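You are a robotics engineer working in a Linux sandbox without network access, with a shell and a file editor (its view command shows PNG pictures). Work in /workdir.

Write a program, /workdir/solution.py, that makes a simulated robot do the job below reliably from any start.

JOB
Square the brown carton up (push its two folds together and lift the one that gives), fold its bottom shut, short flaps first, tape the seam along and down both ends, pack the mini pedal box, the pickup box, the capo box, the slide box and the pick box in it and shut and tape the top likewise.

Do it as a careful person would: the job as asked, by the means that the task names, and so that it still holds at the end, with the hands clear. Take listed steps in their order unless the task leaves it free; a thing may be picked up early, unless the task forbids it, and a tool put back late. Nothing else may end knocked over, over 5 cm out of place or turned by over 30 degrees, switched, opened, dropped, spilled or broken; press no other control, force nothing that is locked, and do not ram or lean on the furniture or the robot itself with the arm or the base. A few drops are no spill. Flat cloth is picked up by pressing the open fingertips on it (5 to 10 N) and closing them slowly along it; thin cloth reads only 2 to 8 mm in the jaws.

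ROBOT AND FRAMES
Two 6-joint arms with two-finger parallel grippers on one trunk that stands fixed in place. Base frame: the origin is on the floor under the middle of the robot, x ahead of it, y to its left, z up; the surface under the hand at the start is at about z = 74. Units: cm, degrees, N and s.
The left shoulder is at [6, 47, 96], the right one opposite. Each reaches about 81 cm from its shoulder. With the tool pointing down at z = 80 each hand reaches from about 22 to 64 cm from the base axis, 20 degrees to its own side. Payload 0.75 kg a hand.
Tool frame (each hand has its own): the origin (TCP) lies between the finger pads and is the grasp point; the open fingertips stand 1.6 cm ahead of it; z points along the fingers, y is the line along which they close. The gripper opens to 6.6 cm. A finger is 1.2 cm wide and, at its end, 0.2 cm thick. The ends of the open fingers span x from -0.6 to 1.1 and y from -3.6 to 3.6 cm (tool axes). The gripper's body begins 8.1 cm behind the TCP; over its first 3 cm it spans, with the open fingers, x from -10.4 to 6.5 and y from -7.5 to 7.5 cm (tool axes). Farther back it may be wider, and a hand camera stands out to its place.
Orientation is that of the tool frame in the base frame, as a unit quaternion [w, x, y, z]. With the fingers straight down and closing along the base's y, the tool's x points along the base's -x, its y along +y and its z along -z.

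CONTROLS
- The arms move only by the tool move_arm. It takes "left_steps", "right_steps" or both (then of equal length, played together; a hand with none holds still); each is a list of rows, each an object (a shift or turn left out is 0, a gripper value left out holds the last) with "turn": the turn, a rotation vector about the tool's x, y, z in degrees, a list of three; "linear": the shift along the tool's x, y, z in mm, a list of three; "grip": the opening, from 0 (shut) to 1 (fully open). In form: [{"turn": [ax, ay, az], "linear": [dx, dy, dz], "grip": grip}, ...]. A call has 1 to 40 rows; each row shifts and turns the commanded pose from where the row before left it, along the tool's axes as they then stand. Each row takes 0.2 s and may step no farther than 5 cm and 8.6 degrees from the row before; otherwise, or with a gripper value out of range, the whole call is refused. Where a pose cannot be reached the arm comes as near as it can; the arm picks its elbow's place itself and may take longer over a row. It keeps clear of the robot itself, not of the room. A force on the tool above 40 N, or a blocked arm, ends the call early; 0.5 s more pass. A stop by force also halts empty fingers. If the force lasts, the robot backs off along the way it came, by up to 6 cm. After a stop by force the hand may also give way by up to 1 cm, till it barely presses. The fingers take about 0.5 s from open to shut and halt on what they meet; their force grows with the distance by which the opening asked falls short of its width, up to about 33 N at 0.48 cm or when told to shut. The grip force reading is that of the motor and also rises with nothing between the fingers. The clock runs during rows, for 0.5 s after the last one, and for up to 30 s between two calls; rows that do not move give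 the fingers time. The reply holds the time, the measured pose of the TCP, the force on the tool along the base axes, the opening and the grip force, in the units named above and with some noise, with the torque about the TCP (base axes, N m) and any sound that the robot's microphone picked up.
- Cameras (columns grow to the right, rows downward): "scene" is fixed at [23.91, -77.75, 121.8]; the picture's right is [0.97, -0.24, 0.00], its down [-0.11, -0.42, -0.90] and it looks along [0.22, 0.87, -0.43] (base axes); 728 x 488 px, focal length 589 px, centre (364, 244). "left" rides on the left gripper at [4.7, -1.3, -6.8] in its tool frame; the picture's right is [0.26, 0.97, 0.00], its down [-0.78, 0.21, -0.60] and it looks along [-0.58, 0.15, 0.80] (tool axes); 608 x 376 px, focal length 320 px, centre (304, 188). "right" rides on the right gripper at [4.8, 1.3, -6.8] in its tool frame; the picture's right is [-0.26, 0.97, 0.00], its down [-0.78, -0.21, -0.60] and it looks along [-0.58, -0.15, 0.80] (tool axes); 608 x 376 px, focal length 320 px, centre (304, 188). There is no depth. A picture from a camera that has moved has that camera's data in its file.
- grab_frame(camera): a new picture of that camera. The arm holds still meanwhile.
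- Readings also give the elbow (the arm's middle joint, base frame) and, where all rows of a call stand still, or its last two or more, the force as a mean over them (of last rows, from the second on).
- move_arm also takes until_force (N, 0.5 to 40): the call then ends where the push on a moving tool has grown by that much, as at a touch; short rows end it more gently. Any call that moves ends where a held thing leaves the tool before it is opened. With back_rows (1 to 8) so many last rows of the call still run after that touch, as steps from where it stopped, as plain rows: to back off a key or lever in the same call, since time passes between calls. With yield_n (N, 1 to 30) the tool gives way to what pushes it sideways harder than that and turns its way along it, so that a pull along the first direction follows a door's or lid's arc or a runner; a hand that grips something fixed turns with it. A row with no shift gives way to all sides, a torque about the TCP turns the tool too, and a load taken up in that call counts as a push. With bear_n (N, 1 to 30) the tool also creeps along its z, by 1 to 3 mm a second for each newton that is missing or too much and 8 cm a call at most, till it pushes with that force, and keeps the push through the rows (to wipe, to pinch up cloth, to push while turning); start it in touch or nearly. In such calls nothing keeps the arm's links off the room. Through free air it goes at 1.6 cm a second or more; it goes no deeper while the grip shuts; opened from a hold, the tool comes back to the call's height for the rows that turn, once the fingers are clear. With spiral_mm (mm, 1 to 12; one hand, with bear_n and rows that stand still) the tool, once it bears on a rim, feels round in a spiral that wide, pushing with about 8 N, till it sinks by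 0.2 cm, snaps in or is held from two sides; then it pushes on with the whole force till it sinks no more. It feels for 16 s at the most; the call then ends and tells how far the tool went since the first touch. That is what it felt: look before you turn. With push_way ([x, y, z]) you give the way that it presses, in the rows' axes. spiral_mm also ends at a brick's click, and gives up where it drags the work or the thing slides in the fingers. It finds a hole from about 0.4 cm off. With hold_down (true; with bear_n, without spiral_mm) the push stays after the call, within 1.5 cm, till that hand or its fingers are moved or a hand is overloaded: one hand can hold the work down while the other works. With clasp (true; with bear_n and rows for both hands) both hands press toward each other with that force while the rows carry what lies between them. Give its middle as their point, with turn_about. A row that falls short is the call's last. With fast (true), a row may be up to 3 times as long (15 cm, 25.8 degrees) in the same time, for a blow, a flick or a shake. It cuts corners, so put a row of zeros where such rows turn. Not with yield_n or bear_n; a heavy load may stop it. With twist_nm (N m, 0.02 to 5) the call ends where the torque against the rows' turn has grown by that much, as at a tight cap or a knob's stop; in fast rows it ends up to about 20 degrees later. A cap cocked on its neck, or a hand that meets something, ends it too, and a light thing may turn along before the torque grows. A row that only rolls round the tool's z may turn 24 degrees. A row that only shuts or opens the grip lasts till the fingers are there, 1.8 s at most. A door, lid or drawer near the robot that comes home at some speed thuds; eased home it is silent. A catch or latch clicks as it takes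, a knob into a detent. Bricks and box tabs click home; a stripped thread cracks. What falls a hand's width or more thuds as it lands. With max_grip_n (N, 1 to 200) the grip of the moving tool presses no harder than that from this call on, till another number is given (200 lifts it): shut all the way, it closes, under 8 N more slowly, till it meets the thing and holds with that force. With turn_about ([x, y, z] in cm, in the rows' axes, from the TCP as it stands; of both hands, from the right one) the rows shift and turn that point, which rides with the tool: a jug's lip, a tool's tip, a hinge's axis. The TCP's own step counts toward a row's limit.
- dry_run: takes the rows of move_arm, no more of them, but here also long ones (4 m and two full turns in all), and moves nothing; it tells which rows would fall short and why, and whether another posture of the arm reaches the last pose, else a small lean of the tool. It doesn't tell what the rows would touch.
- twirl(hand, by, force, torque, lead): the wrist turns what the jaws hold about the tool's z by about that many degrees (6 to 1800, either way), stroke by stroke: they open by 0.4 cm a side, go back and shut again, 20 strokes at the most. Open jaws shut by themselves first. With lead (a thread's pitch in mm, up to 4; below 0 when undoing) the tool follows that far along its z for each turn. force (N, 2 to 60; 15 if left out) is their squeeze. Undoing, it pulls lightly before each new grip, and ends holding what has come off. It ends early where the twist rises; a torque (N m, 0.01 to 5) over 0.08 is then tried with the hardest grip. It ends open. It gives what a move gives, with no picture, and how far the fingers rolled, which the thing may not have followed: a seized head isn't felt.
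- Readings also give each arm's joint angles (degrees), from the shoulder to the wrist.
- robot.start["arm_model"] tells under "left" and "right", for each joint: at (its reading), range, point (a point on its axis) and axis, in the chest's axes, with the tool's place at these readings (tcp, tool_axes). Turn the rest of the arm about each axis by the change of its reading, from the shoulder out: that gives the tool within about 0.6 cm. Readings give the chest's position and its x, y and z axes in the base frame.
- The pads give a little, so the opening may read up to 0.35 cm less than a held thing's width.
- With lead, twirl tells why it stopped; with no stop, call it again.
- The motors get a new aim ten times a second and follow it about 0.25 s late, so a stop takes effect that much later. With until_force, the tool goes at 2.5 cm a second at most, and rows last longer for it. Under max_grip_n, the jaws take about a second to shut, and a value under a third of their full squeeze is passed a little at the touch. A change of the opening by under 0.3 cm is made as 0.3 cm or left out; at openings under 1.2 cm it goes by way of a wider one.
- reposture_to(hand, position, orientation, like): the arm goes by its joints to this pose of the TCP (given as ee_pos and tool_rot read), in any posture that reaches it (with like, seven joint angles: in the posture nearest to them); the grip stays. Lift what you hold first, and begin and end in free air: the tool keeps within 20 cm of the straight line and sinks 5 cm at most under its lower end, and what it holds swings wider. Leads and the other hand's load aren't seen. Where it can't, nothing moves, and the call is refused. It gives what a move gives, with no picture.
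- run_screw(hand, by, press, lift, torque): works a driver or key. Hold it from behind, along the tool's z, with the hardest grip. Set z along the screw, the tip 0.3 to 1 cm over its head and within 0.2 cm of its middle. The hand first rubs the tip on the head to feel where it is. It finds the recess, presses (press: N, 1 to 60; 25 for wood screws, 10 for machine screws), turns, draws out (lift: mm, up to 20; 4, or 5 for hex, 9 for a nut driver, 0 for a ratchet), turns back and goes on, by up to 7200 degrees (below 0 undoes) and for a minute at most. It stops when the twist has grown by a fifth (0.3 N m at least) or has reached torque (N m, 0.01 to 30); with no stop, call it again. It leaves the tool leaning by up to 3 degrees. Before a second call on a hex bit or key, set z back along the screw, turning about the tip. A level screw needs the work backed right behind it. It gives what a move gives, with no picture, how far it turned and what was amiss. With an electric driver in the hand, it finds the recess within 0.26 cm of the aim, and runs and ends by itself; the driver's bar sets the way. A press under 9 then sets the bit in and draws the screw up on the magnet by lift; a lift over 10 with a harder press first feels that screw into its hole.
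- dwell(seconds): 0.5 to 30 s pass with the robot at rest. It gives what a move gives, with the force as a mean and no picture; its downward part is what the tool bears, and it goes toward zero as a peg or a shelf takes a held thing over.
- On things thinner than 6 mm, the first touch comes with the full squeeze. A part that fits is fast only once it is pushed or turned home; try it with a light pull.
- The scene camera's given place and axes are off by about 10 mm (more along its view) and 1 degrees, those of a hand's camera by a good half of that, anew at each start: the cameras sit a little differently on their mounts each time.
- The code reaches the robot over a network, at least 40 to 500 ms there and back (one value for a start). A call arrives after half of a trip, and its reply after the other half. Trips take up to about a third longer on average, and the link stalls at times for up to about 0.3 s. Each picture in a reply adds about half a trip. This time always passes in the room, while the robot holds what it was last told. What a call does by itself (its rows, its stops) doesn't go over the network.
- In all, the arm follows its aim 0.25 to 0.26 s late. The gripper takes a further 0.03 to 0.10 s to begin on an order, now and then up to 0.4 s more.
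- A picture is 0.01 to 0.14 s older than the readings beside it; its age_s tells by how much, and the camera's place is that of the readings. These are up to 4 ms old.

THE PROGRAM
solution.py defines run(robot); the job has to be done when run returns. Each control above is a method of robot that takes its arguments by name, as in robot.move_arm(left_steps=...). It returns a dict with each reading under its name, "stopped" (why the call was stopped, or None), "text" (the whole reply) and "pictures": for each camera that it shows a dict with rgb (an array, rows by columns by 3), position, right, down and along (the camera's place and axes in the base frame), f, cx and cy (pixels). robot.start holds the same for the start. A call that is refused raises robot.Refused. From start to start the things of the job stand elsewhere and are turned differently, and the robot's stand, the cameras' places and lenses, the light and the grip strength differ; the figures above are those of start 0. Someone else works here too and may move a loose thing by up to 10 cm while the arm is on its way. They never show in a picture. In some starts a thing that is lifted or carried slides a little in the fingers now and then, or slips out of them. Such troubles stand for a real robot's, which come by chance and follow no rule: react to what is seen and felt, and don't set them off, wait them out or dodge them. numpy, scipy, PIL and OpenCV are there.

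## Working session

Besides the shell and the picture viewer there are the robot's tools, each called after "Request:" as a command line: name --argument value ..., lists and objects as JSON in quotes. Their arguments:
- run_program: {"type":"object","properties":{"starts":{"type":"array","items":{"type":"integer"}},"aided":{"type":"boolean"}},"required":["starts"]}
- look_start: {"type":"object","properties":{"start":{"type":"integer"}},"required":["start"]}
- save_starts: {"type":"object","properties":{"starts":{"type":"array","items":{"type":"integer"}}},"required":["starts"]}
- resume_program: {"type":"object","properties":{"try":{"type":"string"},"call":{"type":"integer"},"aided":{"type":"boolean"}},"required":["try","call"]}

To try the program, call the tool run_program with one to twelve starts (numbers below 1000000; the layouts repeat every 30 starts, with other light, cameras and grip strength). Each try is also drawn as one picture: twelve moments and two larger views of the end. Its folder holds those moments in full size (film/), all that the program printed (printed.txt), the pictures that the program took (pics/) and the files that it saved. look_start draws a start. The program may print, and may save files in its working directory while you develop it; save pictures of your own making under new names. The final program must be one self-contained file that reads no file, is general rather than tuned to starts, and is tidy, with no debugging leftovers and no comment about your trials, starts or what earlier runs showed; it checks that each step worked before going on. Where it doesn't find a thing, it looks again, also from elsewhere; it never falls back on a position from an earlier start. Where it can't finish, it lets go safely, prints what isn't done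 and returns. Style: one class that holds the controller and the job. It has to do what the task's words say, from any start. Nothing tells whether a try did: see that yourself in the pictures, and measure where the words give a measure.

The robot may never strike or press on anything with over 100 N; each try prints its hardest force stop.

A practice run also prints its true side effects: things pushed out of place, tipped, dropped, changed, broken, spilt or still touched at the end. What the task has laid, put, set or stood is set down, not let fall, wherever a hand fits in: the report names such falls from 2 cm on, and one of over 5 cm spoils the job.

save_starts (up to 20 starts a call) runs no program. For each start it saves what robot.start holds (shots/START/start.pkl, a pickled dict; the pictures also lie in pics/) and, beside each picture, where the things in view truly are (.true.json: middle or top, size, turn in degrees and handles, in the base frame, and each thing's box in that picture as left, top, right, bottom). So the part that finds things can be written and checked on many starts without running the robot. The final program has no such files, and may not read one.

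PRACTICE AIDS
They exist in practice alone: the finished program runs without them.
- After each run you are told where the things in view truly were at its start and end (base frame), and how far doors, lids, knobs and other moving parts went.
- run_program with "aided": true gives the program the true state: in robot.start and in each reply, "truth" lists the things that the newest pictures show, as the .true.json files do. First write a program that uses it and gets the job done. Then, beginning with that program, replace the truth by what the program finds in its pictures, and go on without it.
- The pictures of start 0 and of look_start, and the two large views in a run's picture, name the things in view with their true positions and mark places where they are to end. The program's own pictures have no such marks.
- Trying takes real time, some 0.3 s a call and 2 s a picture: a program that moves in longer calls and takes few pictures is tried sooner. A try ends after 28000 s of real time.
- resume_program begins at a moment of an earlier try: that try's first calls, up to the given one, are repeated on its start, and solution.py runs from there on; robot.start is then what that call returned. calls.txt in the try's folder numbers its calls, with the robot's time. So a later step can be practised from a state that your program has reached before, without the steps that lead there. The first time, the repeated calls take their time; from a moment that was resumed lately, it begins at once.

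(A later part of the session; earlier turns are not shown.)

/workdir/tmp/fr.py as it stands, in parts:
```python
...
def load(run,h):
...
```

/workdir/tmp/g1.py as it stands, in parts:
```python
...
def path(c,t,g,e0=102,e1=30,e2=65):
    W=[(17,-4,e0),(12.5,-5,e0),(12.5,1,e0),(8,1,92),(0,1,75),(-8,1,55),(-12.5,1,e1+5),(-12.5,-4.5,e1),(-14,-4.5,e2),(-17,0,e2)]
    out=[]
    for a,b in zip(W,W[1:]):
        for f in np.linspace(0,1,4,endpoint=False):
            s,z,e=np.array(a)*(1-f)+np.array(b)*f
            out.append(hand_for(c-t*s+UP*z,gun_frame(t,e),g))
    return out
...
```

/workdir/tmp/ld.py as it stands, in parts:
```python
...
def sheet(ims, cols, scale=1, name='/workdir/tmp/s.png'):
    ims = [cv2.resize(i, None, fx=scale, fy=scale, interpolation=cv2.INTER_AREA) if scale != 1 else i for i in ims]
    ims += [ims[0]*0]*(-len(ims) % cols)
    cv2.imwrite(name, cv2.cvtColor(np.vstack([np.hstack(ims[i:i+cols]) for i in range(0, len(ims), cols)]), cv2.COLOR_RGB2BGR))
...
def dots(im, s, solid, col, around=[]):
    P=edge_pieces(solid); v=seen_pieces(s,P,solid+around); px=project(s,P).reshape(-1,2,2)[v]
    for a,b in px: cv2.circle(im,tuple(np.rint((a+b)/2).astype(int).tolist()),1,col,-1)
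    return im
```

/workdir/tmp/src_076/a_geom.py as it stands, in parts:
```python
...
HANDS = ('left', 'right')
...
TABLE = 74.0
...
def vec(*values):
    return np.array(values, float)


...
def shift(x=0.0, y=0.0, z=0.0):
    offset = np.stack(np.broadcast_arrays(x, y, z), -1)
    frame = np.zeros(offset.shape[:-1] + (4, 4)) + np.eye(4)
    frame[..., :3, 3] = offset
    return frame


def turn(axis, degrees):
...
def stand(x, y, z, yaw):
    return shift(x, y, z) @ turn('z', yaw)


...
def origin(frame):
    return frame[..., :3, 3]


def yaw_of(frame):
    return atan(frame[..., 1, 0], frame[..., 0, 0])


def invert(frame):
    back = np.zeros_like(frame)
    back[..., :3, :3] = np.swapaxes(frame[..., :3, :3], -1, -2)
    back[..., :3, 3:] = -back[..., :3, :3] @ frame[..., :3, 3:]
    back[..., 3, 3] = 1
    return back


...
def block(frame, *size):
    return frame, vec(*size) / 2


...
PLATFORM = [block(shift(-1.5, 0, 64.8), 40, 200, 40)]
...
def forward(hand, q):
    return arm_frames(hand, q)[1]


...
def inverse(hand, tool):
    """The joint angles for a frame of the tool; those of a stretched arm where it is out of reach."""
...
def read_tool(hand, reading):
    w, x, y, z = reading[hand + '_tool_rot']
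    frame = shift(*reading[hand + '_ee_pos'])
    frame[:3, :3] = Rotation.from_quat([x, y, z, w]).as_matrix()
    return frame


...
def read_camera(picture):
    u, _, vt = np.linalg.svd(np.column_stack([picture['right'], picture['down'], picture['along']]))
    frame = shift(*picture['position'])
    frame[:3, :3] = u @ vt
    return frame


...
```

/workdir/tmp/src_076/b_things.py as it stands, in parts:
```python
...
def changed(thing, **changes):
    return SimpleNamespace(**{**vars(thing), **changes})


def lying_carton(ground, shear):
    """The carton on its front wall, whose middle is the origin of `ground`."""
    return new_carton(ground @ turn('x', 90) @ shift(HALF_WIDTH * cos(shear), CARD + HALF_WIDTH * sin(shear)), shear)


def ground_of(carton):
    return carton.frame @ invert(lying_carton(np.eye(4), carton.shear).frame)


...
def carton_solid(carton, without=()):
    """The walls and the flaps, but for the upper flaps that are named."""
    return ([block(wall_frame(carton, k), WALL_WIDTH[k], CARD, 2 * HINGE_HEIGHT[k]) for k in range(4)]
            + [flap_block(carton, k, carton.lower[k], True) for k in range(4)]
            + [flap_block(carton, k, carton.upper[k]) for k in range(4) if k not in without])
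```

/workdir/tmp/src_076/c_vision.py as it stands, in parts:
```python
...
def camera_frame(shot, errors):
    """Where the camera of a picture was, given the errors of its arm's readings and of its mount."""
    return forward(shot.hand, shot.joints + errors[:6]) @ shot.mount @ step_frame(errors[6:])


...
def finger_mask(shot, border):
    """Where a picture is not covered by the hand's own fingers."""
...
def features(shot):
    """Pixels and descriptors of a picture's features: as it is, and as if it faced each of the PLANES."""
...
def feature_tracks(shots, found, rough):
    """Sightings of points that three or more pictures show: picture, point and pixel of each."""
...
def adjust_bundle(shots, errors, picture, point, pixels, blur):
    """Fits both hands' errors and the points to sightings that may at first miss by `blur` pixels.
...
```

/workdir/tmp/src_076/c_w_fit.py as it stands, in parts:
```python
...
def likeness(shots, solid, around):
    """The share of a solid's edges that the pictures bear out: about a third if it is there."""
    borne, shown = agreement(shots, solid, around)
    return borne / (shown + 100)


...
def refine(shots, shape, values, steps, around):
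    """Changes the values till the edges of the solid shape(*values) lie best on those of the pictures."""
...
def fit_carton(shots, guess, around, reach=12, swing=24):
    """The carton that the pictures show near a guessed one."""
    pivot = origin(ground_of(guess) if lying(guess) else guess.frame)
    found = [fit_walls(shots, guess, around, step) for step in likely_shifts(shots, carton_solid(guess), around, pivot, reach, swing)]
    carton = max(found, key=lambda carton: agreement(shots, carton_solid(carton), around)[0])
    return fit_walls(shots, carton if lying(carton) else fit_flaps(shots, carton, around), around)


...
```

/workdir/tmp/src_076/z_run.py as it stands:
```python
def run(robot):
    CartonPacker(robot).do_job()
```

View /workdir/tmp/s.png

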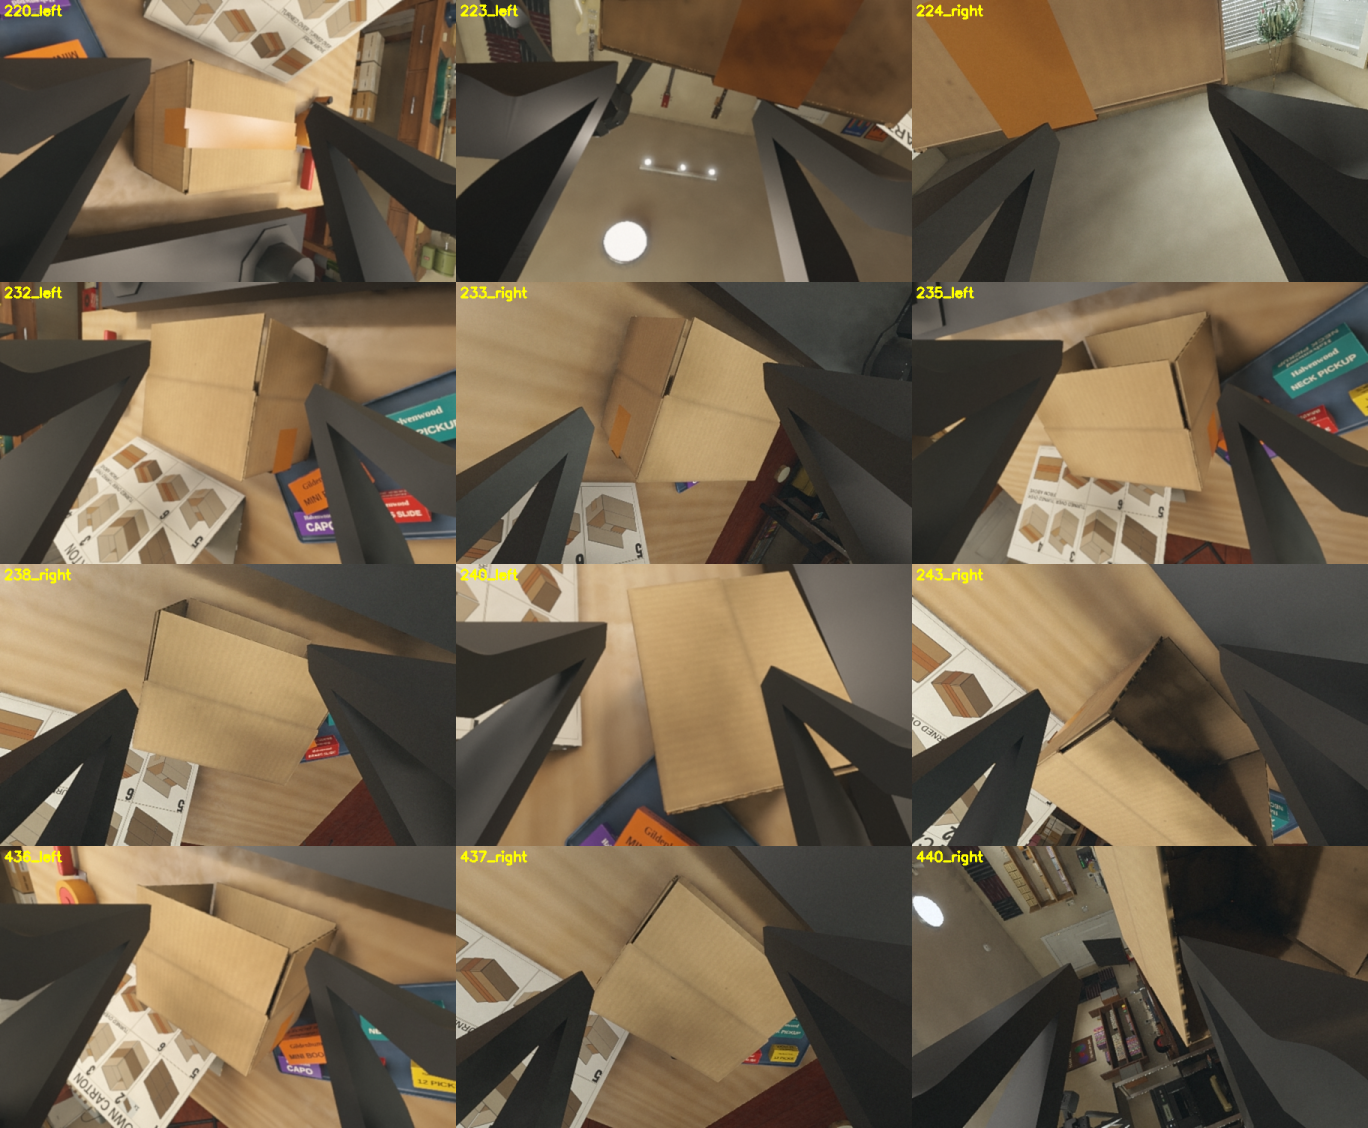

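```bash
cd /workdir && cat src/d_control.py
```

```text
# How many balls of a hand may touch the work, and the clearance beyond which more is of no use.
TIP_BALLS, AMPLE = 16, 2.0
# How many candidate moves of each hand are paired up, and how often a step of the job is tried.
SHORTLIST, TRIES = 16, 14


def Move(pose, choices, course, opening, cost=0.0):
    """What a hand is to do: pose(*choices, *course) gives a path of tool frames for each choice."""
    return SimpleNamespace(pose=pose, choices=choices, course=course, opening=opening, cost=cost)


def at(poses, *course):
    """Each hand's frames for points of its course."""
    return {hand: pose(*course) for hand, pose in poses.items()}


def worth(room):
    """What so much clearance or slack is worth to the planner."""
    return np.minimum(room, AMPLE) + 10 * np.clip(room - 0.5, -0.5, 0)


class CartonPacker:
    """The controller of the two arms, and the job."""

    def __init__(self, robot):
        self.robot = robot
        self.reading = robot.start
        self.errors = {hand: np.zeros(12) for hand in HANDS}
        self.mount = {hand: invert(read_tool(hand, robot.start)) @ read_camera(robot.start['pictures'][hand])
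                      for hand in HANDS}
        self.command = {hand: read_tool(hand, robot.start) for hand in HANDS}
        self.aim = {hand: self.joints(hand) for hand in HANDS}
        self.drive = {hand: np.zeros(6) for hand in HANDS}
        self.opening = {hand: OPEN for hand in HANDS}
        # The hand that holds something; and of what it carries the names, the shape, and how to put it back.
        self.holder = self.load = None
        self.carton = self.gun = self.tray = self.leaflet = self.table = None
        self.gun_home = self.gun_in_hand = None
        self.boxes, self.toppled, self.doubted, self.cramped = {}, set(), {}, []
        self.taped, self.squeezes, self.passes, self.setbacks = set(), 0, 0, 0

    # ------------------------------------------------------------ the controller

    def joints(self, hand):
        """The true joint angles, from the last reading."""
        coarse, fine = read_joints(hand, self.reading), inverse(hand, read_tool(hand, self.reading))
        return (fine if np.abs(fine - coarse).max() < 0.3 else coarse) + self.errors[hand][:6]

    def tool(self, hand):
        return forward(hand, self.joints(hand))

    def aimed(self, hand):
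        return forward(hand, self.aim[hand])

    def behind(self, hand):
        """How far the tool stays from where it is aimed."""
        return norm(origin(self.tool(hand)) - origin(self.aimed(hand)))

    def width(self, hand):
        return self.reading[hand + '_grip_width']

    def command_for(self, hand, q, drive):
        """The frame to command so that the soft joints come to rest at q."""
        return forward(hand, q - self.errors[hand][:6] + lag(q, drive))

    def rows(self, hand, track):
        """Rows of move_arm along a track of joint angles, each with the state that it leads to."""
        command, q, drive = self.command[hand], self.aim[hand], self.drive[hand]
        for goal in track:
            drive, q = np.clip(drive + (goal - q) / 0.15, -1, 1), goal
            step = step_between(command, self.command_for(hand, q, drive))
            step[:3] *= min(1, 4.95 / (norm(step[:3]) + 1e-9))
            step[3:] *= min(1, 8.5 / (norm(step[3:]) + 1e-9))
            command = command @ step_frame(step)
            yield {'linear': (step[:3] * 10).tolist(), 'turn': step[3:].tolist()}, (command, q, drive)

    def play(self, tracks, openings=None, rest=0, free=False, **feel):
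        """Runs joint tracks of equal length, and then `rest` rows that stand still.

        After a move through free air the commanded frames are reckoned anew from the readings.
        """
        openings = dict(openings or {})
        count = max([len(track) for track in tracks.values()], default=0)
        tracks = {hand: list(tracks.get(hand, [self.aim[hand]] * count)) for hand in {*tracks, *openings}}
        for hand, track in tracks.items():
            track += [track[-1] if track else self.aim[hand]] * rest
        self.opening.update(openings)
        if openings.get(self.holder):
            self.holder = self.load = None
        done, count = 0, count + rest
        while done < count:
            steps = {hand: list(self.rows(hand, track[done:done + 40])) for hand, track in tracks.items()}
            for hand, opening in openings.items():
                steps[hand][0][0]['grip'] = min(1.0, opening / OPEN)
            openings = {}
            try:
                self.reading = self.robot.move_arm(**{hand + '_steps': [row for row, _ in steps[hand]] for hand in steps}, **feel)
            except self.robot.Refused as refusal:
                raise Trouble(f'a move was refused: {refusal}') from refusal
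            stop, played = self.reading['stopped'], min(40, count - done)
            row = re.search(r'row (\d+)', stop or '')
            played = max(1, min(played, int(row.group(1)))) if row else played
            for hand in steps:
                self.command[hand], self.aim[hand], self.drive[hand] = steps[hand][played - 1][1]
            done += played
            if self.holder and self.width(self.holder) < 0.1:
                stop, self.holder, self.load = f'what the {self.holder} hand held has slipped out', None, None
            if stop:
                self.command = {hand: read_tool(hand, self.reading) for hand in HANDS}
                if 'left the tool' in stop:
                    count += 1
                    for track in tracks.values():
                        track.append(track[-1])
                    continue
            elif 'out of reach' in self.reading['text']:
                stop = 'a hand fell short of its aim'
                self.command.update({hand: read_tool(hand, self.reading) for hand in tracks})
            if stop:
                for hand in HANDS:
                    self.aim[hand], self.drive[hand] = self.joints(hand), np.zeros(6)
                raise Trouble(stop)
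        if free:
            for hand in tracks:
                self.command[hand] = self.command_for(hand, self.joints(hand), self.drive[hand])

    def follow(self, paths, step=1.2, swing=6.0, **options):
        """Takes the tools together through their waypoints, at most `step` cm and `swing` degrees a row."""
        paths = {hand: join(self.aimed(hand), path) for hand, path in paths.items()}
        stations, shares = np.linspace(0, 1, max(len(path) for path in paths.values())), []
        for start, end in zip(stations, stations[1:]):
            legs = [step_between(part_way(path, start), part_way(path, end)) for path in paths.values()]
            count = int(max(max(norm(leg[:3]) / step, norm(leg[3:]) / swing) for leg in legs) + 0.999) or 1
            shares += list(np.linspace(start, end, count + 1)[1:])
        frames = {hand: [part_way(path, share) for share in shares] for hand, path in paths.items()}
        for hand in paths:
            if slack(hand, np.array(frames[hand])) < -0.15:
                raise Trouble(f'the {hand} arm cannot follow its path')
        self.play({hand: inverse(hand, np.array(frames[hand])) for hand in paths}, **options)

    def grip(self, **openings):
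        self.play({}, openings, rest=3)

    def holds(self, hand, widths):
        return max(min(widths) - 0.5, 0.1) < self.width(hand) < max(widths) + 0.5

    def take_hold(self, hand, what, widths, *legs):
        """Brings the open fingers round a thing, leg by leg, and shuts them."""
        opening = self.opening[hand]
        for leg in legs:
            self.follow({hand: leg}, step=1.5, rest=1)
            if self.behind(hand) > 0.9:
                raise Trouble(f'a finger has run into {what}')
        self.grip(**{hand: 0})
        self.note('gripped', what, self.width(hand))
        if not self.holds(hand, widths):
            self.grip(**{hand: opening})
            raise Trouble(f'{what} is not between the fingers')
        self.holder = hand

    def carry(self, names, solid, put_back):
        """Takes note of a thing that goes with the holding hand, given in the tool's frame."""
        self.load = SimpleNamespace(names=names, solid=solid, points=outline(solid, 4), put_back=put_back)

    def wait(self, seconds):
        self.reading = self.robot.dwell(seconds=seconds)

    def picture(self, hand):
        """A new picture of a hand's camera, with the frames of the tool and the camera."""
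        picture = self.robot.grab_frame(camera=hand)['pictures'][hand]
        coarse, fine = read_joints(hand, self.reading), inverse(hand, read_camera(picture) @ invert(self.mount[hand]))
        shot = SimpleNamespace(hand=hand, rgb=picture['rgb'], focal=picture['f'], mount=self.mount[hand],
                               centre=vec(picture['cx'], picture['cy']) - 0.5, opening=self.width(hand),
                               joints=fine if np.abs(fine - coarse).max() < 1 else coarse)
        self.place_shot(shot)
        other = OTHER[hand]
        shot.free, shot.edges = free_view(shot, *arm_balls(other, self.joints(other), hand_balls(other, self.width(other)))), None
        return shot

    def place_shot(self, shot):
        shot.tool = forward(shot.hand, shot.joints + self.errors[shot.hand][:6])
        shot.camera = camera_frame(shot, self.errors[shot.hand])

    # ------------------------------------------------------------ the planner

    def solids(self):
        """What stands about, by name."""
        solids = {'table': [block(shift(60, 0, TABLE - 10), 200, 300, 20)], 'platform': PLATFORM}
        for name, frame, solid in (('gun', self.gun, GUN_HEAD), ('handle', self.gun, GUN_HANDLE),
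                                   ('tray', self.tray, TRAY), ('leaflet', self.leaflet, LEAFLET)):
            if frame is not None:
                solids[name] = moved(frame, solid)
        if self.carton is not None:
            solids['carton'] = carton_solid(self.carton)
        solids.update({name: moved(frame, box_solid(name)) for name, frame in self.boxes.items()})
        return {name: solid for name, solid in solids.items() if not self.load or name not in self.load.names}

    @property
    def packed(self):
        """The boxes that are in the carton."""
        return [name for name, frame in self.boxes.items() if self.carton.lower[0] == 90
                and (np.abs(origin(invert(self.carton.frame) @ frame)) < (HALF_LENGTH, HALF_WIDTH, 9)).all()]

    @property
    def daring(self):
        """Grows as a step fails again and again; plans then stray from the usual choice, and cut it finer."""
        return np.clip(self.setbacks - 1, 0, 4)

    @property
    def least_room(self):
        """The clearance that a plan needs; the balls that stand for a hand are a little larger than it."""
        return 0.1 - 0.2 * self.daring

    def around(self, *skip):
        return [part for name, solid in self.solids().items() if name not in skip for part in solid]

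    def balls(self, hand, opening=None, skip=()):
        """The balls of a hand, with the points of what it carries."""
        balls = hand_balls(hand, self.opening[hand] if opening is None else opening)
        if self.load and hand == self.holder and self.load.names[0] not in skip:
            return np.vstack([balls, np.pad(self.load.points, ((0, 0), (0, 1)))])
        return balls

    @staticmethod
    def clearance(hand, q, balls, solids):
        """How far an arm keeps from the solids, and from those that only its fingertips may touch."""
        centres, radii = arm_balls(hand, q, balls)
        low, high = centres.reshape(-1, 3).min(0), centres.reshape(-1, 3).max(0)
        nearest = np.full(q.shape[:-1], 9.0)
        for solid, first in zip(solids, (0, TIP_BALLS)):
            near = [(frame, half) for frame, half in solid
                    if norm(origin(frame) - np.clip(origin(frame), low, high)).min() < norm(half) + 8]
            nearest = np.minimum(nearest, (distance(centres[..., first:, :], near) - radii[first:]).min(-1))
        return nearest

    @staticmethod
    def apart(q, balls):
        """How far the two arms and their loads keep from each other, less the room that the robot insists on for each arm."""
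        (a, radii_a), (b, radii_b) = (arm_balls(hand, q[hand], balls[hand]) for hand in HANDS)
        radii_a, radii_b = (radii + (radii > 0) for radii in (radii_a, radii_b))
        squares = (a * a).sum(-1)[..., None] + (b * b).sum(-1)[..., None, :] - 2 * a @ np.swapaxes(b, -1, -2)
        return (np.sqrt(np.maximum(squares, 0)) - radii_a[:, None] - radii_b).min((-1, -2))

    def judge(self, hand, paths, opening, cost, mind_other, touch=(), skip=(), **instead):
        """The best candidate paths: for each its score, the least clearance or slack that it leaves, and its index.

        The fingertips may touch the solids named in `touch`, those in `skip` do not count, and
        further arguments replace solids by name. Hopeless candidates are not looked at closely.
        """
        solids = {name: solid for name, solid in {**self.solids(), **instead}.items() if name not in skip}
        groups = [[part for name in solids if (name in touch) == touched for part in solids[name]]
                  for touched in (False, True)]
        balls, other = self.balls(hand, opening, skip), OTHER[hand]
        cost = np.ravel(cost) + 0.5 * self.daring * np.random.default_rng(self.setbacks).random(len(paths))
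        rooms, best = slack(hand, paths), []
        rooms = np.minimum(rooms, 8 * rooms)
        for batch in np.array_split(np.argsort(cost - worth(rooms)), len(paths) * paths.shape[1] // 400 + 1):
            if not len(batch) or len(best) == SHORTLIST and worth(rooms[batch[0]]) - cost[batch[0]] < max(best[-1][0], -25):
                break
            q = inverse(hand, paths[batch])
            room = self.clearance(hand, q, balls, groups)
            if mind_other:
                room = np.minimum(room, self.apart({hand: q, other: self.aim[other]}, {hand: balls, other: self.balls(other)}))
            room = np.minimum(room.min(-1), rooms[batch])
            best = sorted(best + list(zip(worth(room) - cost[batch], room, batch)), reverse=True)[:SHORTLIST]
        return best

    def weigh(self, moves, mind_other=True, **options):
        """The best choice for the move of one hand, or for those of both together, and the room that it leaves."""
        paths = {hand: move.pose(*move.choices, *move.course) for hand, move in moves.items()}
        ranked = [self.judge(hand, paths[hand], move.opening, move.cost, mind_other and len(moves) == 1, **options)
                  for hand, move in moves.items()]
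        balls = {hand: self.balls(hand, move.opening) for hand, move in moves.items()}
        best = SimpleNamespace(score=-np.inf)
        for entries in itertools.product(*ranked):
            scores, rooms, indices = zip(*entries)
            if sum(scores) > best.score:
                q = {hand: inverse(hand, paths[hand][i]) for hand, i in zip(moves, indices)}
                gap = self.apart(q, balls).min() if len(moves) == 2 else AMPLE
                score = sum(scores) + worth(gap + 1) - AMPLE + min(worth(gap), 0)
                if score > best.score:
                    best = SimpleNamespace(score=score, room=min(*rooms, gap), poses={
                        hand: partial(move.pose, *[column[i] for column in move.choices])
                        for (hand, move), i in zip(moves.items(), indices)})
        return best

    def plan(self, purpose, *variants, **options):
        """For each hand, the function from points of its course to frames, in the best of the variants."""
        best = max((self.weigh(moves, **options) for moves in variants), key=lambda found: found.score)
        if best.room < self.least_room:
            raise NoRoom(f'there is no room to {purpose}')
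        return best.poses

    @staticmethod
    def joint_track(hand, stations, step=3.6, swing=7.5):
        """Joint angles from station to station, so close that each makes a row."""
        track = []
        for start, goal in zip(stations, stations[1:]):
            tools = forward(hand, start + (goal - start) * np.linspace(0, 1, 9)[:, None])
            change = invert(tools[:-1]) @ tools[1:]
            turned = np.degrees(np.arccos(np.clip(np.trace(change, axis1=1, axis2=2) / 2 - 1, -1, 1)))
            count = int(max(8 * norm(origin(change)).max() / step, 8 * turned.max() / swing,
                            np.abs(goal - start).max() / 9)) + 1
            track += list(start + (goal - start) * np.arange(1, count + 1)[:, None] / count)
        return np.array(track)

    def route(self, hand, goal, balls, other_q):
        """A clear track to a goal, by way of raised poses where need be, or None."""
        start, solids, other, legs = self.aim[hand], [self.around()], OTHER[hand], {}

        def room(q):
            return np.minimum(self.clearance(hand, q, balls, solids),
                              self.apart({hand: q, other: other_q}, {hand: balls, other: self.balls(other)}))

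        def stations(q):
            up, back, inward = grid((0, 7, 15, 26), (0, 8), (0, 12))
            home = unit((SHOULDER[hand] + vec(20, 0, 0) - origin(forward(hand, q))) * vec(1, 1, 0))
            tools = shift(inward * home[0], inward * home[1], up) @ forward(hand, q) @ shift(0, 0, -back)
            return [q] + list(inverse(hand, tools[1:][slack(hand, tools[1:]) > 0])[:, 0])

        def clear(a, b):
            key = (*a, *b)
            if key not in legs:
                track = self.joint_track(hand, [a, b], 2.0, 5.0)
                places = origin(forward(hand, track))
                need = np.minimum.reduce([np.full(len(track), 2.5)] + [
                    level + norm(places - place) / 6 for level, place in ends])
                legs[key] = (room(track) >= need).all()
            return legs[key]

        ends = [(room(q) - 0.4, origin(forward(hand, q))) for q in (start, goal)]
        ways = [[start, a, b, goal] for a in stations(start) for b in stations(goal)]
        ways += [[start, a, REST[hand], b, goal] for _, a, b, _ in ways]
        for way in sorted(ways, key=lambda way: norm(np.diff(way, axis=0) * vec(2, 2, 1.5, 1, 1, 0.7)).sum()):
            way = [start] + [b for a, b in zip(way, way[1:]) if b is not a]
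            if all(clear(a, b) for a, b in zip(way, way[1:])):
                return self.joint_track(hand, way)
        return None

    def travel(self, goals, openings=None, rest=0):
        """Takes the hands through free air to frames or to joint angles, together where they can."""
        goals = {hand: goal if goal.ndim == 1 else inverse(hand, goal) for hand, goal in goals.items()}
        balls = {hand: self.balls(hand, max(self.opening[hand], (openings or {}).get(hand, 0))) for hand in HANDS}
        for order in itertools.permutations(goals):
            where, tracks = dict(self.aim), {}
            for hand in order:
                tracks[hand] = self.route(hand, goals[hand], balls[hand], where[OTHER[hand]])
                if tracks[hand] is None:
                    break
                where[hand] = goals[hand]
            else:
                count = max(len(track) for track in tracks.values())
                even = {hand: track[np.minimum(np.arange(count), len(track) - 1)] for hand, track in tracks.items()}
                gaps = self.apart({**self.aim, **even}, balls)
                if len(tracks) == 1 or gaps.min() > min(3, gaps[-1] - 0.2):
                    return self.play(even, openings, rest, free=True)
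                for hand in order:
                    self.play({hand: tracks[hand]}, openings if hand == order[0] else None, rest, free=True)
                return None
        raise Trouble('there is no clear way for the ' + ' and '.join(goals) + ' hand')

    def park(self, *hands):
        self.travel({hand: REST[hand] for hand in hands})

    def back_off(self, hand):
        """Draws a hand straight away from whatever it is near."""
        def room(paths):
            q, balls = {**self.aim, hand: inverse(hand, paths)}, {each: self.balls(each) for each in HANDS}
            return np.minimum(self.clearance(hand, q[hand], balls[hand], [self.around()]), self.apart(q, balls))

        self.aim[hand] = self.joints(hand)
        self.command[hand] = self.command_for(hand, self.aim[hand], self.drive[hand])
        back, aside, bearing, up = grid((0, 4, 10), (0, 4), range(0, 360, 45), (0, 4, 10))
        back, aside, up = (length * vec(0.1, 0.3, 0.6, 1) for length in (back, aside, up))
        paths = shift(aside * cos(bearing), aside * sin(bearing), up) @ self.tool(hand) @ shift(0, 0, -back)
        score = np.minimum(room(paths), 4).sum(1) + 20 * np.minimum(slack(hand, paths), 0) - (back + 2 * aside + up)[:, -1] / 40
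        self.follow({hand: paths[score.argmax()]}, step=1.5, free=True)

    def begin(self, poses, opening, *course):
        """Takes the hands through free air to a point of their course at the carton, and sees that it is still there."""
        self.travel({hand: path[0] for hand, path in at(poses, *course).items()}, dict.fromkeys(poses, opening), rest=1)
        self.check_carton([self.picture(hand) for hand in poses])
```

```bash
cd /workdir && cat src/c_vision.py; cat runs/076_start168/pics/232_left.json
```

```text
# ---------------------------------------------------------------- calibration

# The joint angles (left, right) from which the hand cameras survey the table.
SURVEY = [((-28, -10, 91, -2, 97, -13), (52, 6, 77, 5, 98, 37)),
          ((20, -14, 132, -45, 74, 97), (68, 4, 116, -48, 35, 10)),
          ((-25, -38, 145, -86, 33, -56), (17, 9, 95, 68, 54, 62)),
          ((7, 44, 78, -60, 106, -24), (47, 40, 48, 5, 90, -59)),
          ((-36, 40, 59, -40, 82, 18), (-11, 34, 77, 48, 102, -46)),
          ((-41, 28, 62, -21, 73, -2), (-53, 2, 155, 66, 95, 2)),
          ((-73, 46, 54, 56, 102, 15), (-23, -46, 145, 48, 69, -117)),
          ((-58, 18, 60, -6, 100, -27), (13, -21, 102, -2, 103, -1))]
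# How far off a hand's joint readings and its camera's mount may be, and a single picture beyond that.
ERROR_SPREAD = vec(1, 1.5, 1.5, 2.5, 2.5, 2.5, 0.6, 0.6, 0.6, 0.5, 0.5, 0.5)
PICTURE_SPREAD = vec(0.04, 0.04, 0.04, 0.08, 0.08, 0.08)
# Planes, with their extents, that lie about as the table's top and the leaflet's face do.
PLANES = [(shift(15, -70, TABLE + 3), (65, 120)), (shift(55, -65, TABLE - 4) @ turn('y', -55), (45, 90))]
FINGER_CORNERS = np.array([(x, y, z) for xs, ys, z in [((-0.35, 0.85), (0, 0.2), 1.6), ((-1.7, 1.7), (0, 1.8), -1.5),
                                                       ((-3, 2.6), (0, 2.6), -4.2)] for x in xs for y in ys])


def camera_frame(shot, errors):
    """Where the camera of a picture was, given the errors of its arm's readings and of its mount."""
    return forward(shot.hand, shot.joints + errors[:6]) @ shot.mount @ step_frame(errors[6:])


def project(shot, points, camera=None):
    """The pixels of points in a picture."""
    local = apply(invert(shot.camera if camera is None else camera), points)
    return local[..., :2] / np.maximum(local[..., 2:], 0.5) * shot.focal + shot.centre


def rays(shot, pixels):
    return unit(np.c_[(pixels - shot.centre) / shot.focal, np.ones(len(pixels))]) @ shot.camera[:3, :3].T


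def tinted(shot, colour):
    """Where a picture has a colour, given as hue, its spread and the least saturation."""
    hue, saturation, value = np.moveaxis(cv2.cvtColor(shot.rgb, cv2.COLOR_RGB2HSV_FULL), -1, 0)
    return (np.abs(wrap(hue * (360 / 256) - colour[0])) < colour[1]) & (saturation > 255 * colour[2]) & (value > 40)


def finger_mask(shot, border):
    """Where a picture is not covered by the hand's own fingers."""
    mask = np.ones(shot.rgb.shape[:2], np.uint8)
    for side in (1, -1):
        corners = (FINGER_CORNERS + vec(0, shot.opening / 2, 0)) * vec(1, side, 1)
        pixels = project(shot, corners, invert(shot.tool) @ shot.camera)
        cv2.fillConvexPoly(mask, cv2.convexHull(np.round(pixels).astype(np.int32)), 0)
    return cv2.erode(mask, np.ones((2 * border + 1,) * 2))


def free_view(shot, centres, radii):
    """Where a picture shows neither its border, nor the hand's own fingers, nor the balls of the other arm."""
    free, depths = finger_mask(shot, 5), apply(invert(shot.camera), centres)[:, 2]
    for pixel, radius, depth in zip(project(shot, centres), radii, depths):
        if depth > 6:
            cv2.circle(free, np.rint(pixel).astype(int).tolist(), int((radius + 0.5) * shot.focal / depth), 0, -1)
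    return np.pad(free[3:-3, 3:-3], 3)


def plane_to_picture(shot, plane, scale):
    """The homography from a raster on a frame's x-y plane, `scale` pixels to the cm, into a picture."""
    lens = np.array([[shot.focal, 0, shot.centre[0]], [0, shot.focal, shot.centre[1]], [0, 0, 1]])
    return lens @ (invert(shot.camera) @ plane)[:3, [0, 1, 3]] @ np.diag([1 / scale, 1 / scale, 1])


def features(shot):
    """Pixels and descriptors of a picture's features: as it is, and as if it faced each of the PLANES."""
    grey, free = cv2.cvtColor(shot.rgb, cv2.COLOR_RGB2GRAY), finger_mask(shot, 10)
    free[:4] = free[-4:] = free[:, :4] = free[:, -4:] = 0
    sift, found = cv2.SIFT_create(1200, contrastThreshold=0.012, enable_precise_upscale=True), []
    for plane, size in [(None, None)] + PLANES:
        if plane is None:
            warp, view, mask = np.eye(3), grey, free
        else:
            warp, size = plane_to_picture(shot, plane, 8), (8 * size[0], 8 * size[1])
            view = cv2.warpPerspective(grey, warp, size, flags=cv2.INTER_CUBIC | cv2.WARP_INVERSE_MAP,
                                       borderMode=cv2.BORDER_REPLICATE)
            mask = cv2.warpPerspective(free, warp, size, flags=cv2.INTER_NEAREST | cv2.WARP_INVERSE_MAP)
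        keys = [key for key in sift.detect(view, mask) if key.size < 14 and (warp @ vec(*key.pt, 1))[2] > 0]
        if plane is not None:
            keys = list({key.pt: key for key in keys}.values())
            for key in keys:
                key.angle = 0
        looks = sift.compute(view, keys)[1] if keys else np.ones((0, 128), np.float32)
        pixels = np.array([(*key.pt, 1) for key in keys]).reshape(-1, 3) @ warp.T
        found.append((pixels[:, :2] / pixels[:, 2:], np.sqrt(looks / (looks.sum(1)[:, None] + 1))))
    return found


def matches(shot_a, shot_b, found_a, found_b, tolerance):
    """The features that look alike in two pictures, among those whose rays pass within the tolerance."""
    (pixels_a, looks_a), (pixels_b, looks_b) = found_a, found_b
    if min(len(pixels_a), len(pixels_b)) < 2:
        return np.zeros((0, 2), int)
    ray_a, ray_b = rays(shot_a, pixels_a), rays(shot_b, pixels_b)
    base = unit(origin(shot_b.camera) - origin(shot_a.camera))
    meet = (np.abs(unit(np.cross(base, ray_a)) @ ray_b.T) < tolerance) & ((ray_a @ base)[:, None] > ray_b @ base - tolerance)
    alike = looks_a @ looks_b.T * meet
    a, b = np.arange(len(alike)), alike.argmax(1)
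    mutual, best = alike.argmax(0)[b] == a, alike[a, b]
    alike[a, b] = 0
    return np.c_[a, b][mutual & (best > 0.88) & (1 - best < 0.6 * (1 - alike.max(1)))]


def feature_tracks(shots, found, rough):
    """Sightings of points that three or more pictures show: picture, point and pixel of each."""
    parent = {}

    def root(key):
        while parent.setdefault(key, key) != key:
            key = parent[key]
        return key

    for i, j in itertools.combinations(range(len(shots)), 2):
        pairs = [((i, kind, a), (j, kind, b)) for kind, both in enumerate(zip(found[i], found[j]))
                 for a, b in matches(shots[i], shots[j], *both, 0.15 if rough else 0.008)]
        if rough:
            if len(pairs) < 12:
                continue
            flat = [np.array([(found[k][kind][0][x] - shots[k].centre) / shots[k].focal for k, kind, x in side])
                    for side in zip(*pairs)]
            _, agree = cv2.findEssentialMat(*flat, np.eye(3), cv2.RANSAC, 0.999, 1 / shots[i].focal, 300)
            pairs = list(itertools.compress(pairs, agree[:, 0])) if agree is not None and agree.sum() >= 12 else []
        for a, b in pairs:
            parent[root(a)] = root(b)
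    groups = {}
    for key in list(parent):
        groups.setdefault(root(key), []).append(key)
    tracks = [group for group in groups.values() if len(group) == len({key[0] for key in group}) >= 3]
    if len(tracks) < 30:
        raise Trouble('the pictures have too little in common to calibrate the arms')
    rows = np.array([(i, k, *found[i][kind][0][x]) for k, track in enumerate(tracks) for i, kind, x in track])
    return rows[:, 0].astype(int), rows[:, 1].astype(int), rows[:, 2:]


def totals(index, values, count):
    """The sums of the values that have the same index."""
    columns = [np.bincount(index, column, count) for column in values.reshape(len(index), -1).T]
    return np.stack(columns, -1).reshape((count,) + values.shape[1:])


def known_heights(shots, picture, point, pixels):
    """The height that each point has if it lies on the top of the box whose colour is all about it."""
    heights, at = np.full(point.max() + 1, np.nan), np.round(pixels).astype(int)
    for kind in BOXES.values():
        shares = np.array([cv2.blur(tinted(shot, kind.colour).astype(np.float32), (13, 13)) for shot in shots])
        share = np.bincount(point, shares[picture, at[:, 1], at[:, 0]]) / np.bincount(point)
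        heights[share > 0.4] = TRAY_FLOOR + kind.size[2]
    return heights


def adjust_bundle(shots, errors, picture, point, pixels, blur):
    """Fits both hands' errors and the points to sightings that may at first miss by `blur` pixels.

    Returns the errors, the points that fit well, and how many of those each picture shows.
    """
    count, points_count = len(shots), point.max() + 1
    focal = np.array([shot.focal for shot in shots])[picture, None]
    seen = (pixels - np.array([shot.centre for shot in shots])[picture]) / focal
    cameras = np.array([shot.camera for shot in shots])
    ray = unit(np.einsum('nij,nj->ni', cameras[picture, :3, :3], np.c_[seen, np.ones(len(seen))]))
    across = np.eye(3) - ray[:, :, None] * ray[:, None, :]
    points = np.linalg.solve(totals(point, across, points_count) + 1e-6 * np.eye(3),
                             totals(point, across @ origin(cameras)[picture, :, None], points_count))[..., 0]
    heights = known_heights(shots, picture, point, pixels)
    prior = np.r_[ERROR_SPREAD, ERROR_SPREAD, np.tile(PICTURE_SPREAD, count)] ** -2.0
    unknowns = np.r_[errors['left'], errors['right'], np.zeros(6 * count)]
    chain = np.c_[np.zeros((6 * count, 24)), np.eye(6 * count)]
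    for k in range(24):
        for i, shot in enumerate(shots):
            first = 12 * HANDS.index(shot.hand)
            errors = unknowns[first:first + 12]
            camera = camera_frame(shot, errors)
            cameras[i] = camera @ step_frame(unknowns[24 + 6 * i:30 + 6 * i])
            if k % 6 == 0:
                chain[6 * i:6 * i + 6, first:first + 12] = np.array(
                    [step_between(camera, camera_frame(shot, errors + nudge)) for nudge in np.eye(12) * 0.01]).T / 0.01
        view = invert(cameras)[picture]
        local = apply(view, points[point, None])[:, 0]
        depth = np.maximum(local[:, 2:], 3)
        miss, scale = (local[:, :2] / depth - seen) * focal, max(0.6, blur * 0.7 ** k)
        weight = ((local[:, 2] > 3) / (scale ** 2 + norm(miss) ** 2))[:, None, None]
        slope = np.concatenate([np.eye(2) + np.zeros((len(seen), 1, 1)), -(local[:, :2] / depth)[..., None]], 2)
        slope *= (focal / depth)[..., None]
        by_point = slope @ view[:, :3, :3]
        by_camera = np.concatenate([-slope, np.radians(np.cross(slope, local[:, None]))], 2)
        point_t, camera_t = (weight * np.swapaxes(by, 1, 2) for by in (by_point, by_camera))
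        firm = totals(point, point_t @ by_point, points_count) + 1e-3 * np.eye(3)
        pull = totals(point, point_t @ miss[..., None], points_count)
        above = np.nan_to_num(points[:, 2] - heights, nan=99)
        trust = (np.abs(above) < 0.8) / ((scale / 6) ** 2 + above ** 2)
        firm[:, 2, 2] += trust
        pull[:, 2, 0] += trust * above
        loose = np.linalg.inv(firm)
        mixed = np.zeros((points_count, count, 6, 3))
        mixed[point, picture] = camera_t @ by_point
        mixed = mixed.reshape(points_count, -1, 3)
        passed = mixed @ loose
        stiffness = -np.tensordot(passed, mixed, ((0, 2), (0, 2)))
        for i, own in enumerate(totals(picture, camera_t @ by_camera, count)):
            stiffness[6 * i:6 * i + 6, 6 * i:6 * i + 6] += own
        force = totals(picture, camera_t @ miss[..., None], count).ravel() - (passed @ pull).sum(0)[:, 0]
        change = -np.linalg.solve(chain.T @ stiffness @ chain + np.diag(prior), chain.T @ force + prior * unknowns)
        unknowns += change
        points -= (loose @ (pull + ((chain @ change) @ mixed)[..., None]))[..., 0]
    fits = (norm(miss) < 1.2) & (local[:, 2] > 3)
    sharp = (np.bincount(point, fits) >= 3) & (np.trace(loose, axis1=1, axis2=2) < 0.3 ** 2)
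    errors = dict(zip(HANDS, unknowns[:24].reshape(2, 12)))
    return errors, points[sharp], np.bincount(picture, fits & sharp[point], count)

{"position": [28.31, 10.05, 113.07], "right": [-0.1138, 0.757, -0.6435], "down": [0.9667, 0.2337, 0.1041], "along": [0.2292, -0.6102, -0.7583], "f": 320.1, "cx": 304.0, "cy": 188.0, "age_s": 0.057}
```

```bash
cd /workdir && cat > tmp/un.py <<'E'
# shots of an unaided run, rebuilt from its pictures
exec(open('/workdir/tmp/ld.py').read())
import os
def unaided(run):
    fs = sorted([f for f in glob.glob(f'/workdir/runs/{run}/pics/*.png') if 'scene' not in f], key=lambda f:int(f.split('/')[-1].split('_')[0]))
    mount = {'left': None, 'right': None}
    st = int(run.split('start')[1])
    R0 = pickle.load(open('/workdir/shots/0/start.pkl','rb'))
    mount = {h: invert(read_tool(h, R0)) @ read_camera(R0['pictures'][h]) for h in HANDS}
    S = []
    for f in fs:
        n, hand = os.path.basename(f)[:-4].split('_')
        if int(n) == 0: continue
        j = json.load(open(f[:-4] + '.json'))
        s = SimpleNamespace(hand=hand, rgb=cv2.cvtColor(cv2.imread(f), cv2.COLOR_BGR2RGB), focal=j['f'], mount=mount[hand], centre=vec(j['cx'], j['cy']) - .5,
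                            opening=6.6, joints=inverse(hand, read_camera(j) @ invert(mount[hand])), call=int(n), step='', edges=None)
        S.append(s)
    cache_file = f'/workdir/tmp/err_{run}.pkl'
    def place(errors):
        for s in S:
            s.tool = forward(s.hand, s.joints + errors[s.hand][:6]); s.camera = camera_frame(s, errors[s.hand])
    errors = {h: np.zeros(12) for h in HANDS}
    if os.path.exists(cache_file): errors = pickle.load(open(cache_file, 'rb'))
    else:
        place(errors); shots = S[:16]; found = [features(s) for s in shots]
        for rough, blur in ((True, 20), (False, 2)):
            errors, _, _ = adjust_bundle(shots, errors, *feature_tracks(shots, found, rough), blur); place(errors)
        pickle.dump(errors, open(cache_file, 'wb'))
    place(errors)
    for s in S: s.free = np.pad(finger_mask(s, 5)[3:-3, 3:-3], 3)
    return S
E
cat > tmp/t168.py <<'E'
exec(open('/workdir/tmp/un.py').read())
S = unaided('076_start168'); by = {s.call: s for s in S}
g = changed(lying_carton(stand(38,-17,TABLE,-90),90), lower=[90]*4)
around=[block(shift(60, 0, TABLE - 10), 200, 300, 20)]+PLATFORM
for calls in ([232,233],[232,233,235,238],[436,437]):
    sh=[by[c] for c in calls]
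    c=fit_carton(sh,g,around)
    print(calls, origin(ground_of(c)), yaw_of(ground_of(c)), c.shear, likeness(sh,carton_solid(c),around))
    def shape(x,y,z,a,b,yaw): return carton_solid(changed(c, frame=shift(x,y,z)@shift(*origin(c.frame))@turn('x',a)@turn('y',b)@turn('z',yaw)@shift(*-origin(c.frame))@c.frame))
    v=refine(sh,shape,np.zeros(6),(.4,.4,.4,2,2,1.5),around)
    print(v, likeness(sh,shape(*v),around))
ims=[]
for s in [by[k] for k in (232,233,235,238)]:
    im=s.rgb.copy(); dots(im,s,carton_solid(c),(0,255,0)); dots(im,s,shape(*v),(0,0,255)); ims.append(im)
sheet(ims,2)
E
time python3 tmp/t168.py
```

```text
[232, 233] [ 38.09 -13.37  74.  ] -90.5 82.69999999999999 0.15732566
[-0.24  1.24  1.1   1.9  -2.5   2.1 ] 0.27612945
[232, 233, 235, 238] [ 37.77 -13.25  74.  ] -88.8 84.8 0.17269106
[ 0.06  0.48  1.08  1.6  -3.2   0.6 ] 0.30754218
[436, 437] [ 37.67 -13.18  74.  ] -88.5 86.0 0.22382066
[ 0.22  0.    0.8   0.   -3.1   0.  ] 0.33531976
real	0m17.451s
user	0m20.543s
sys	0m1.571s
```

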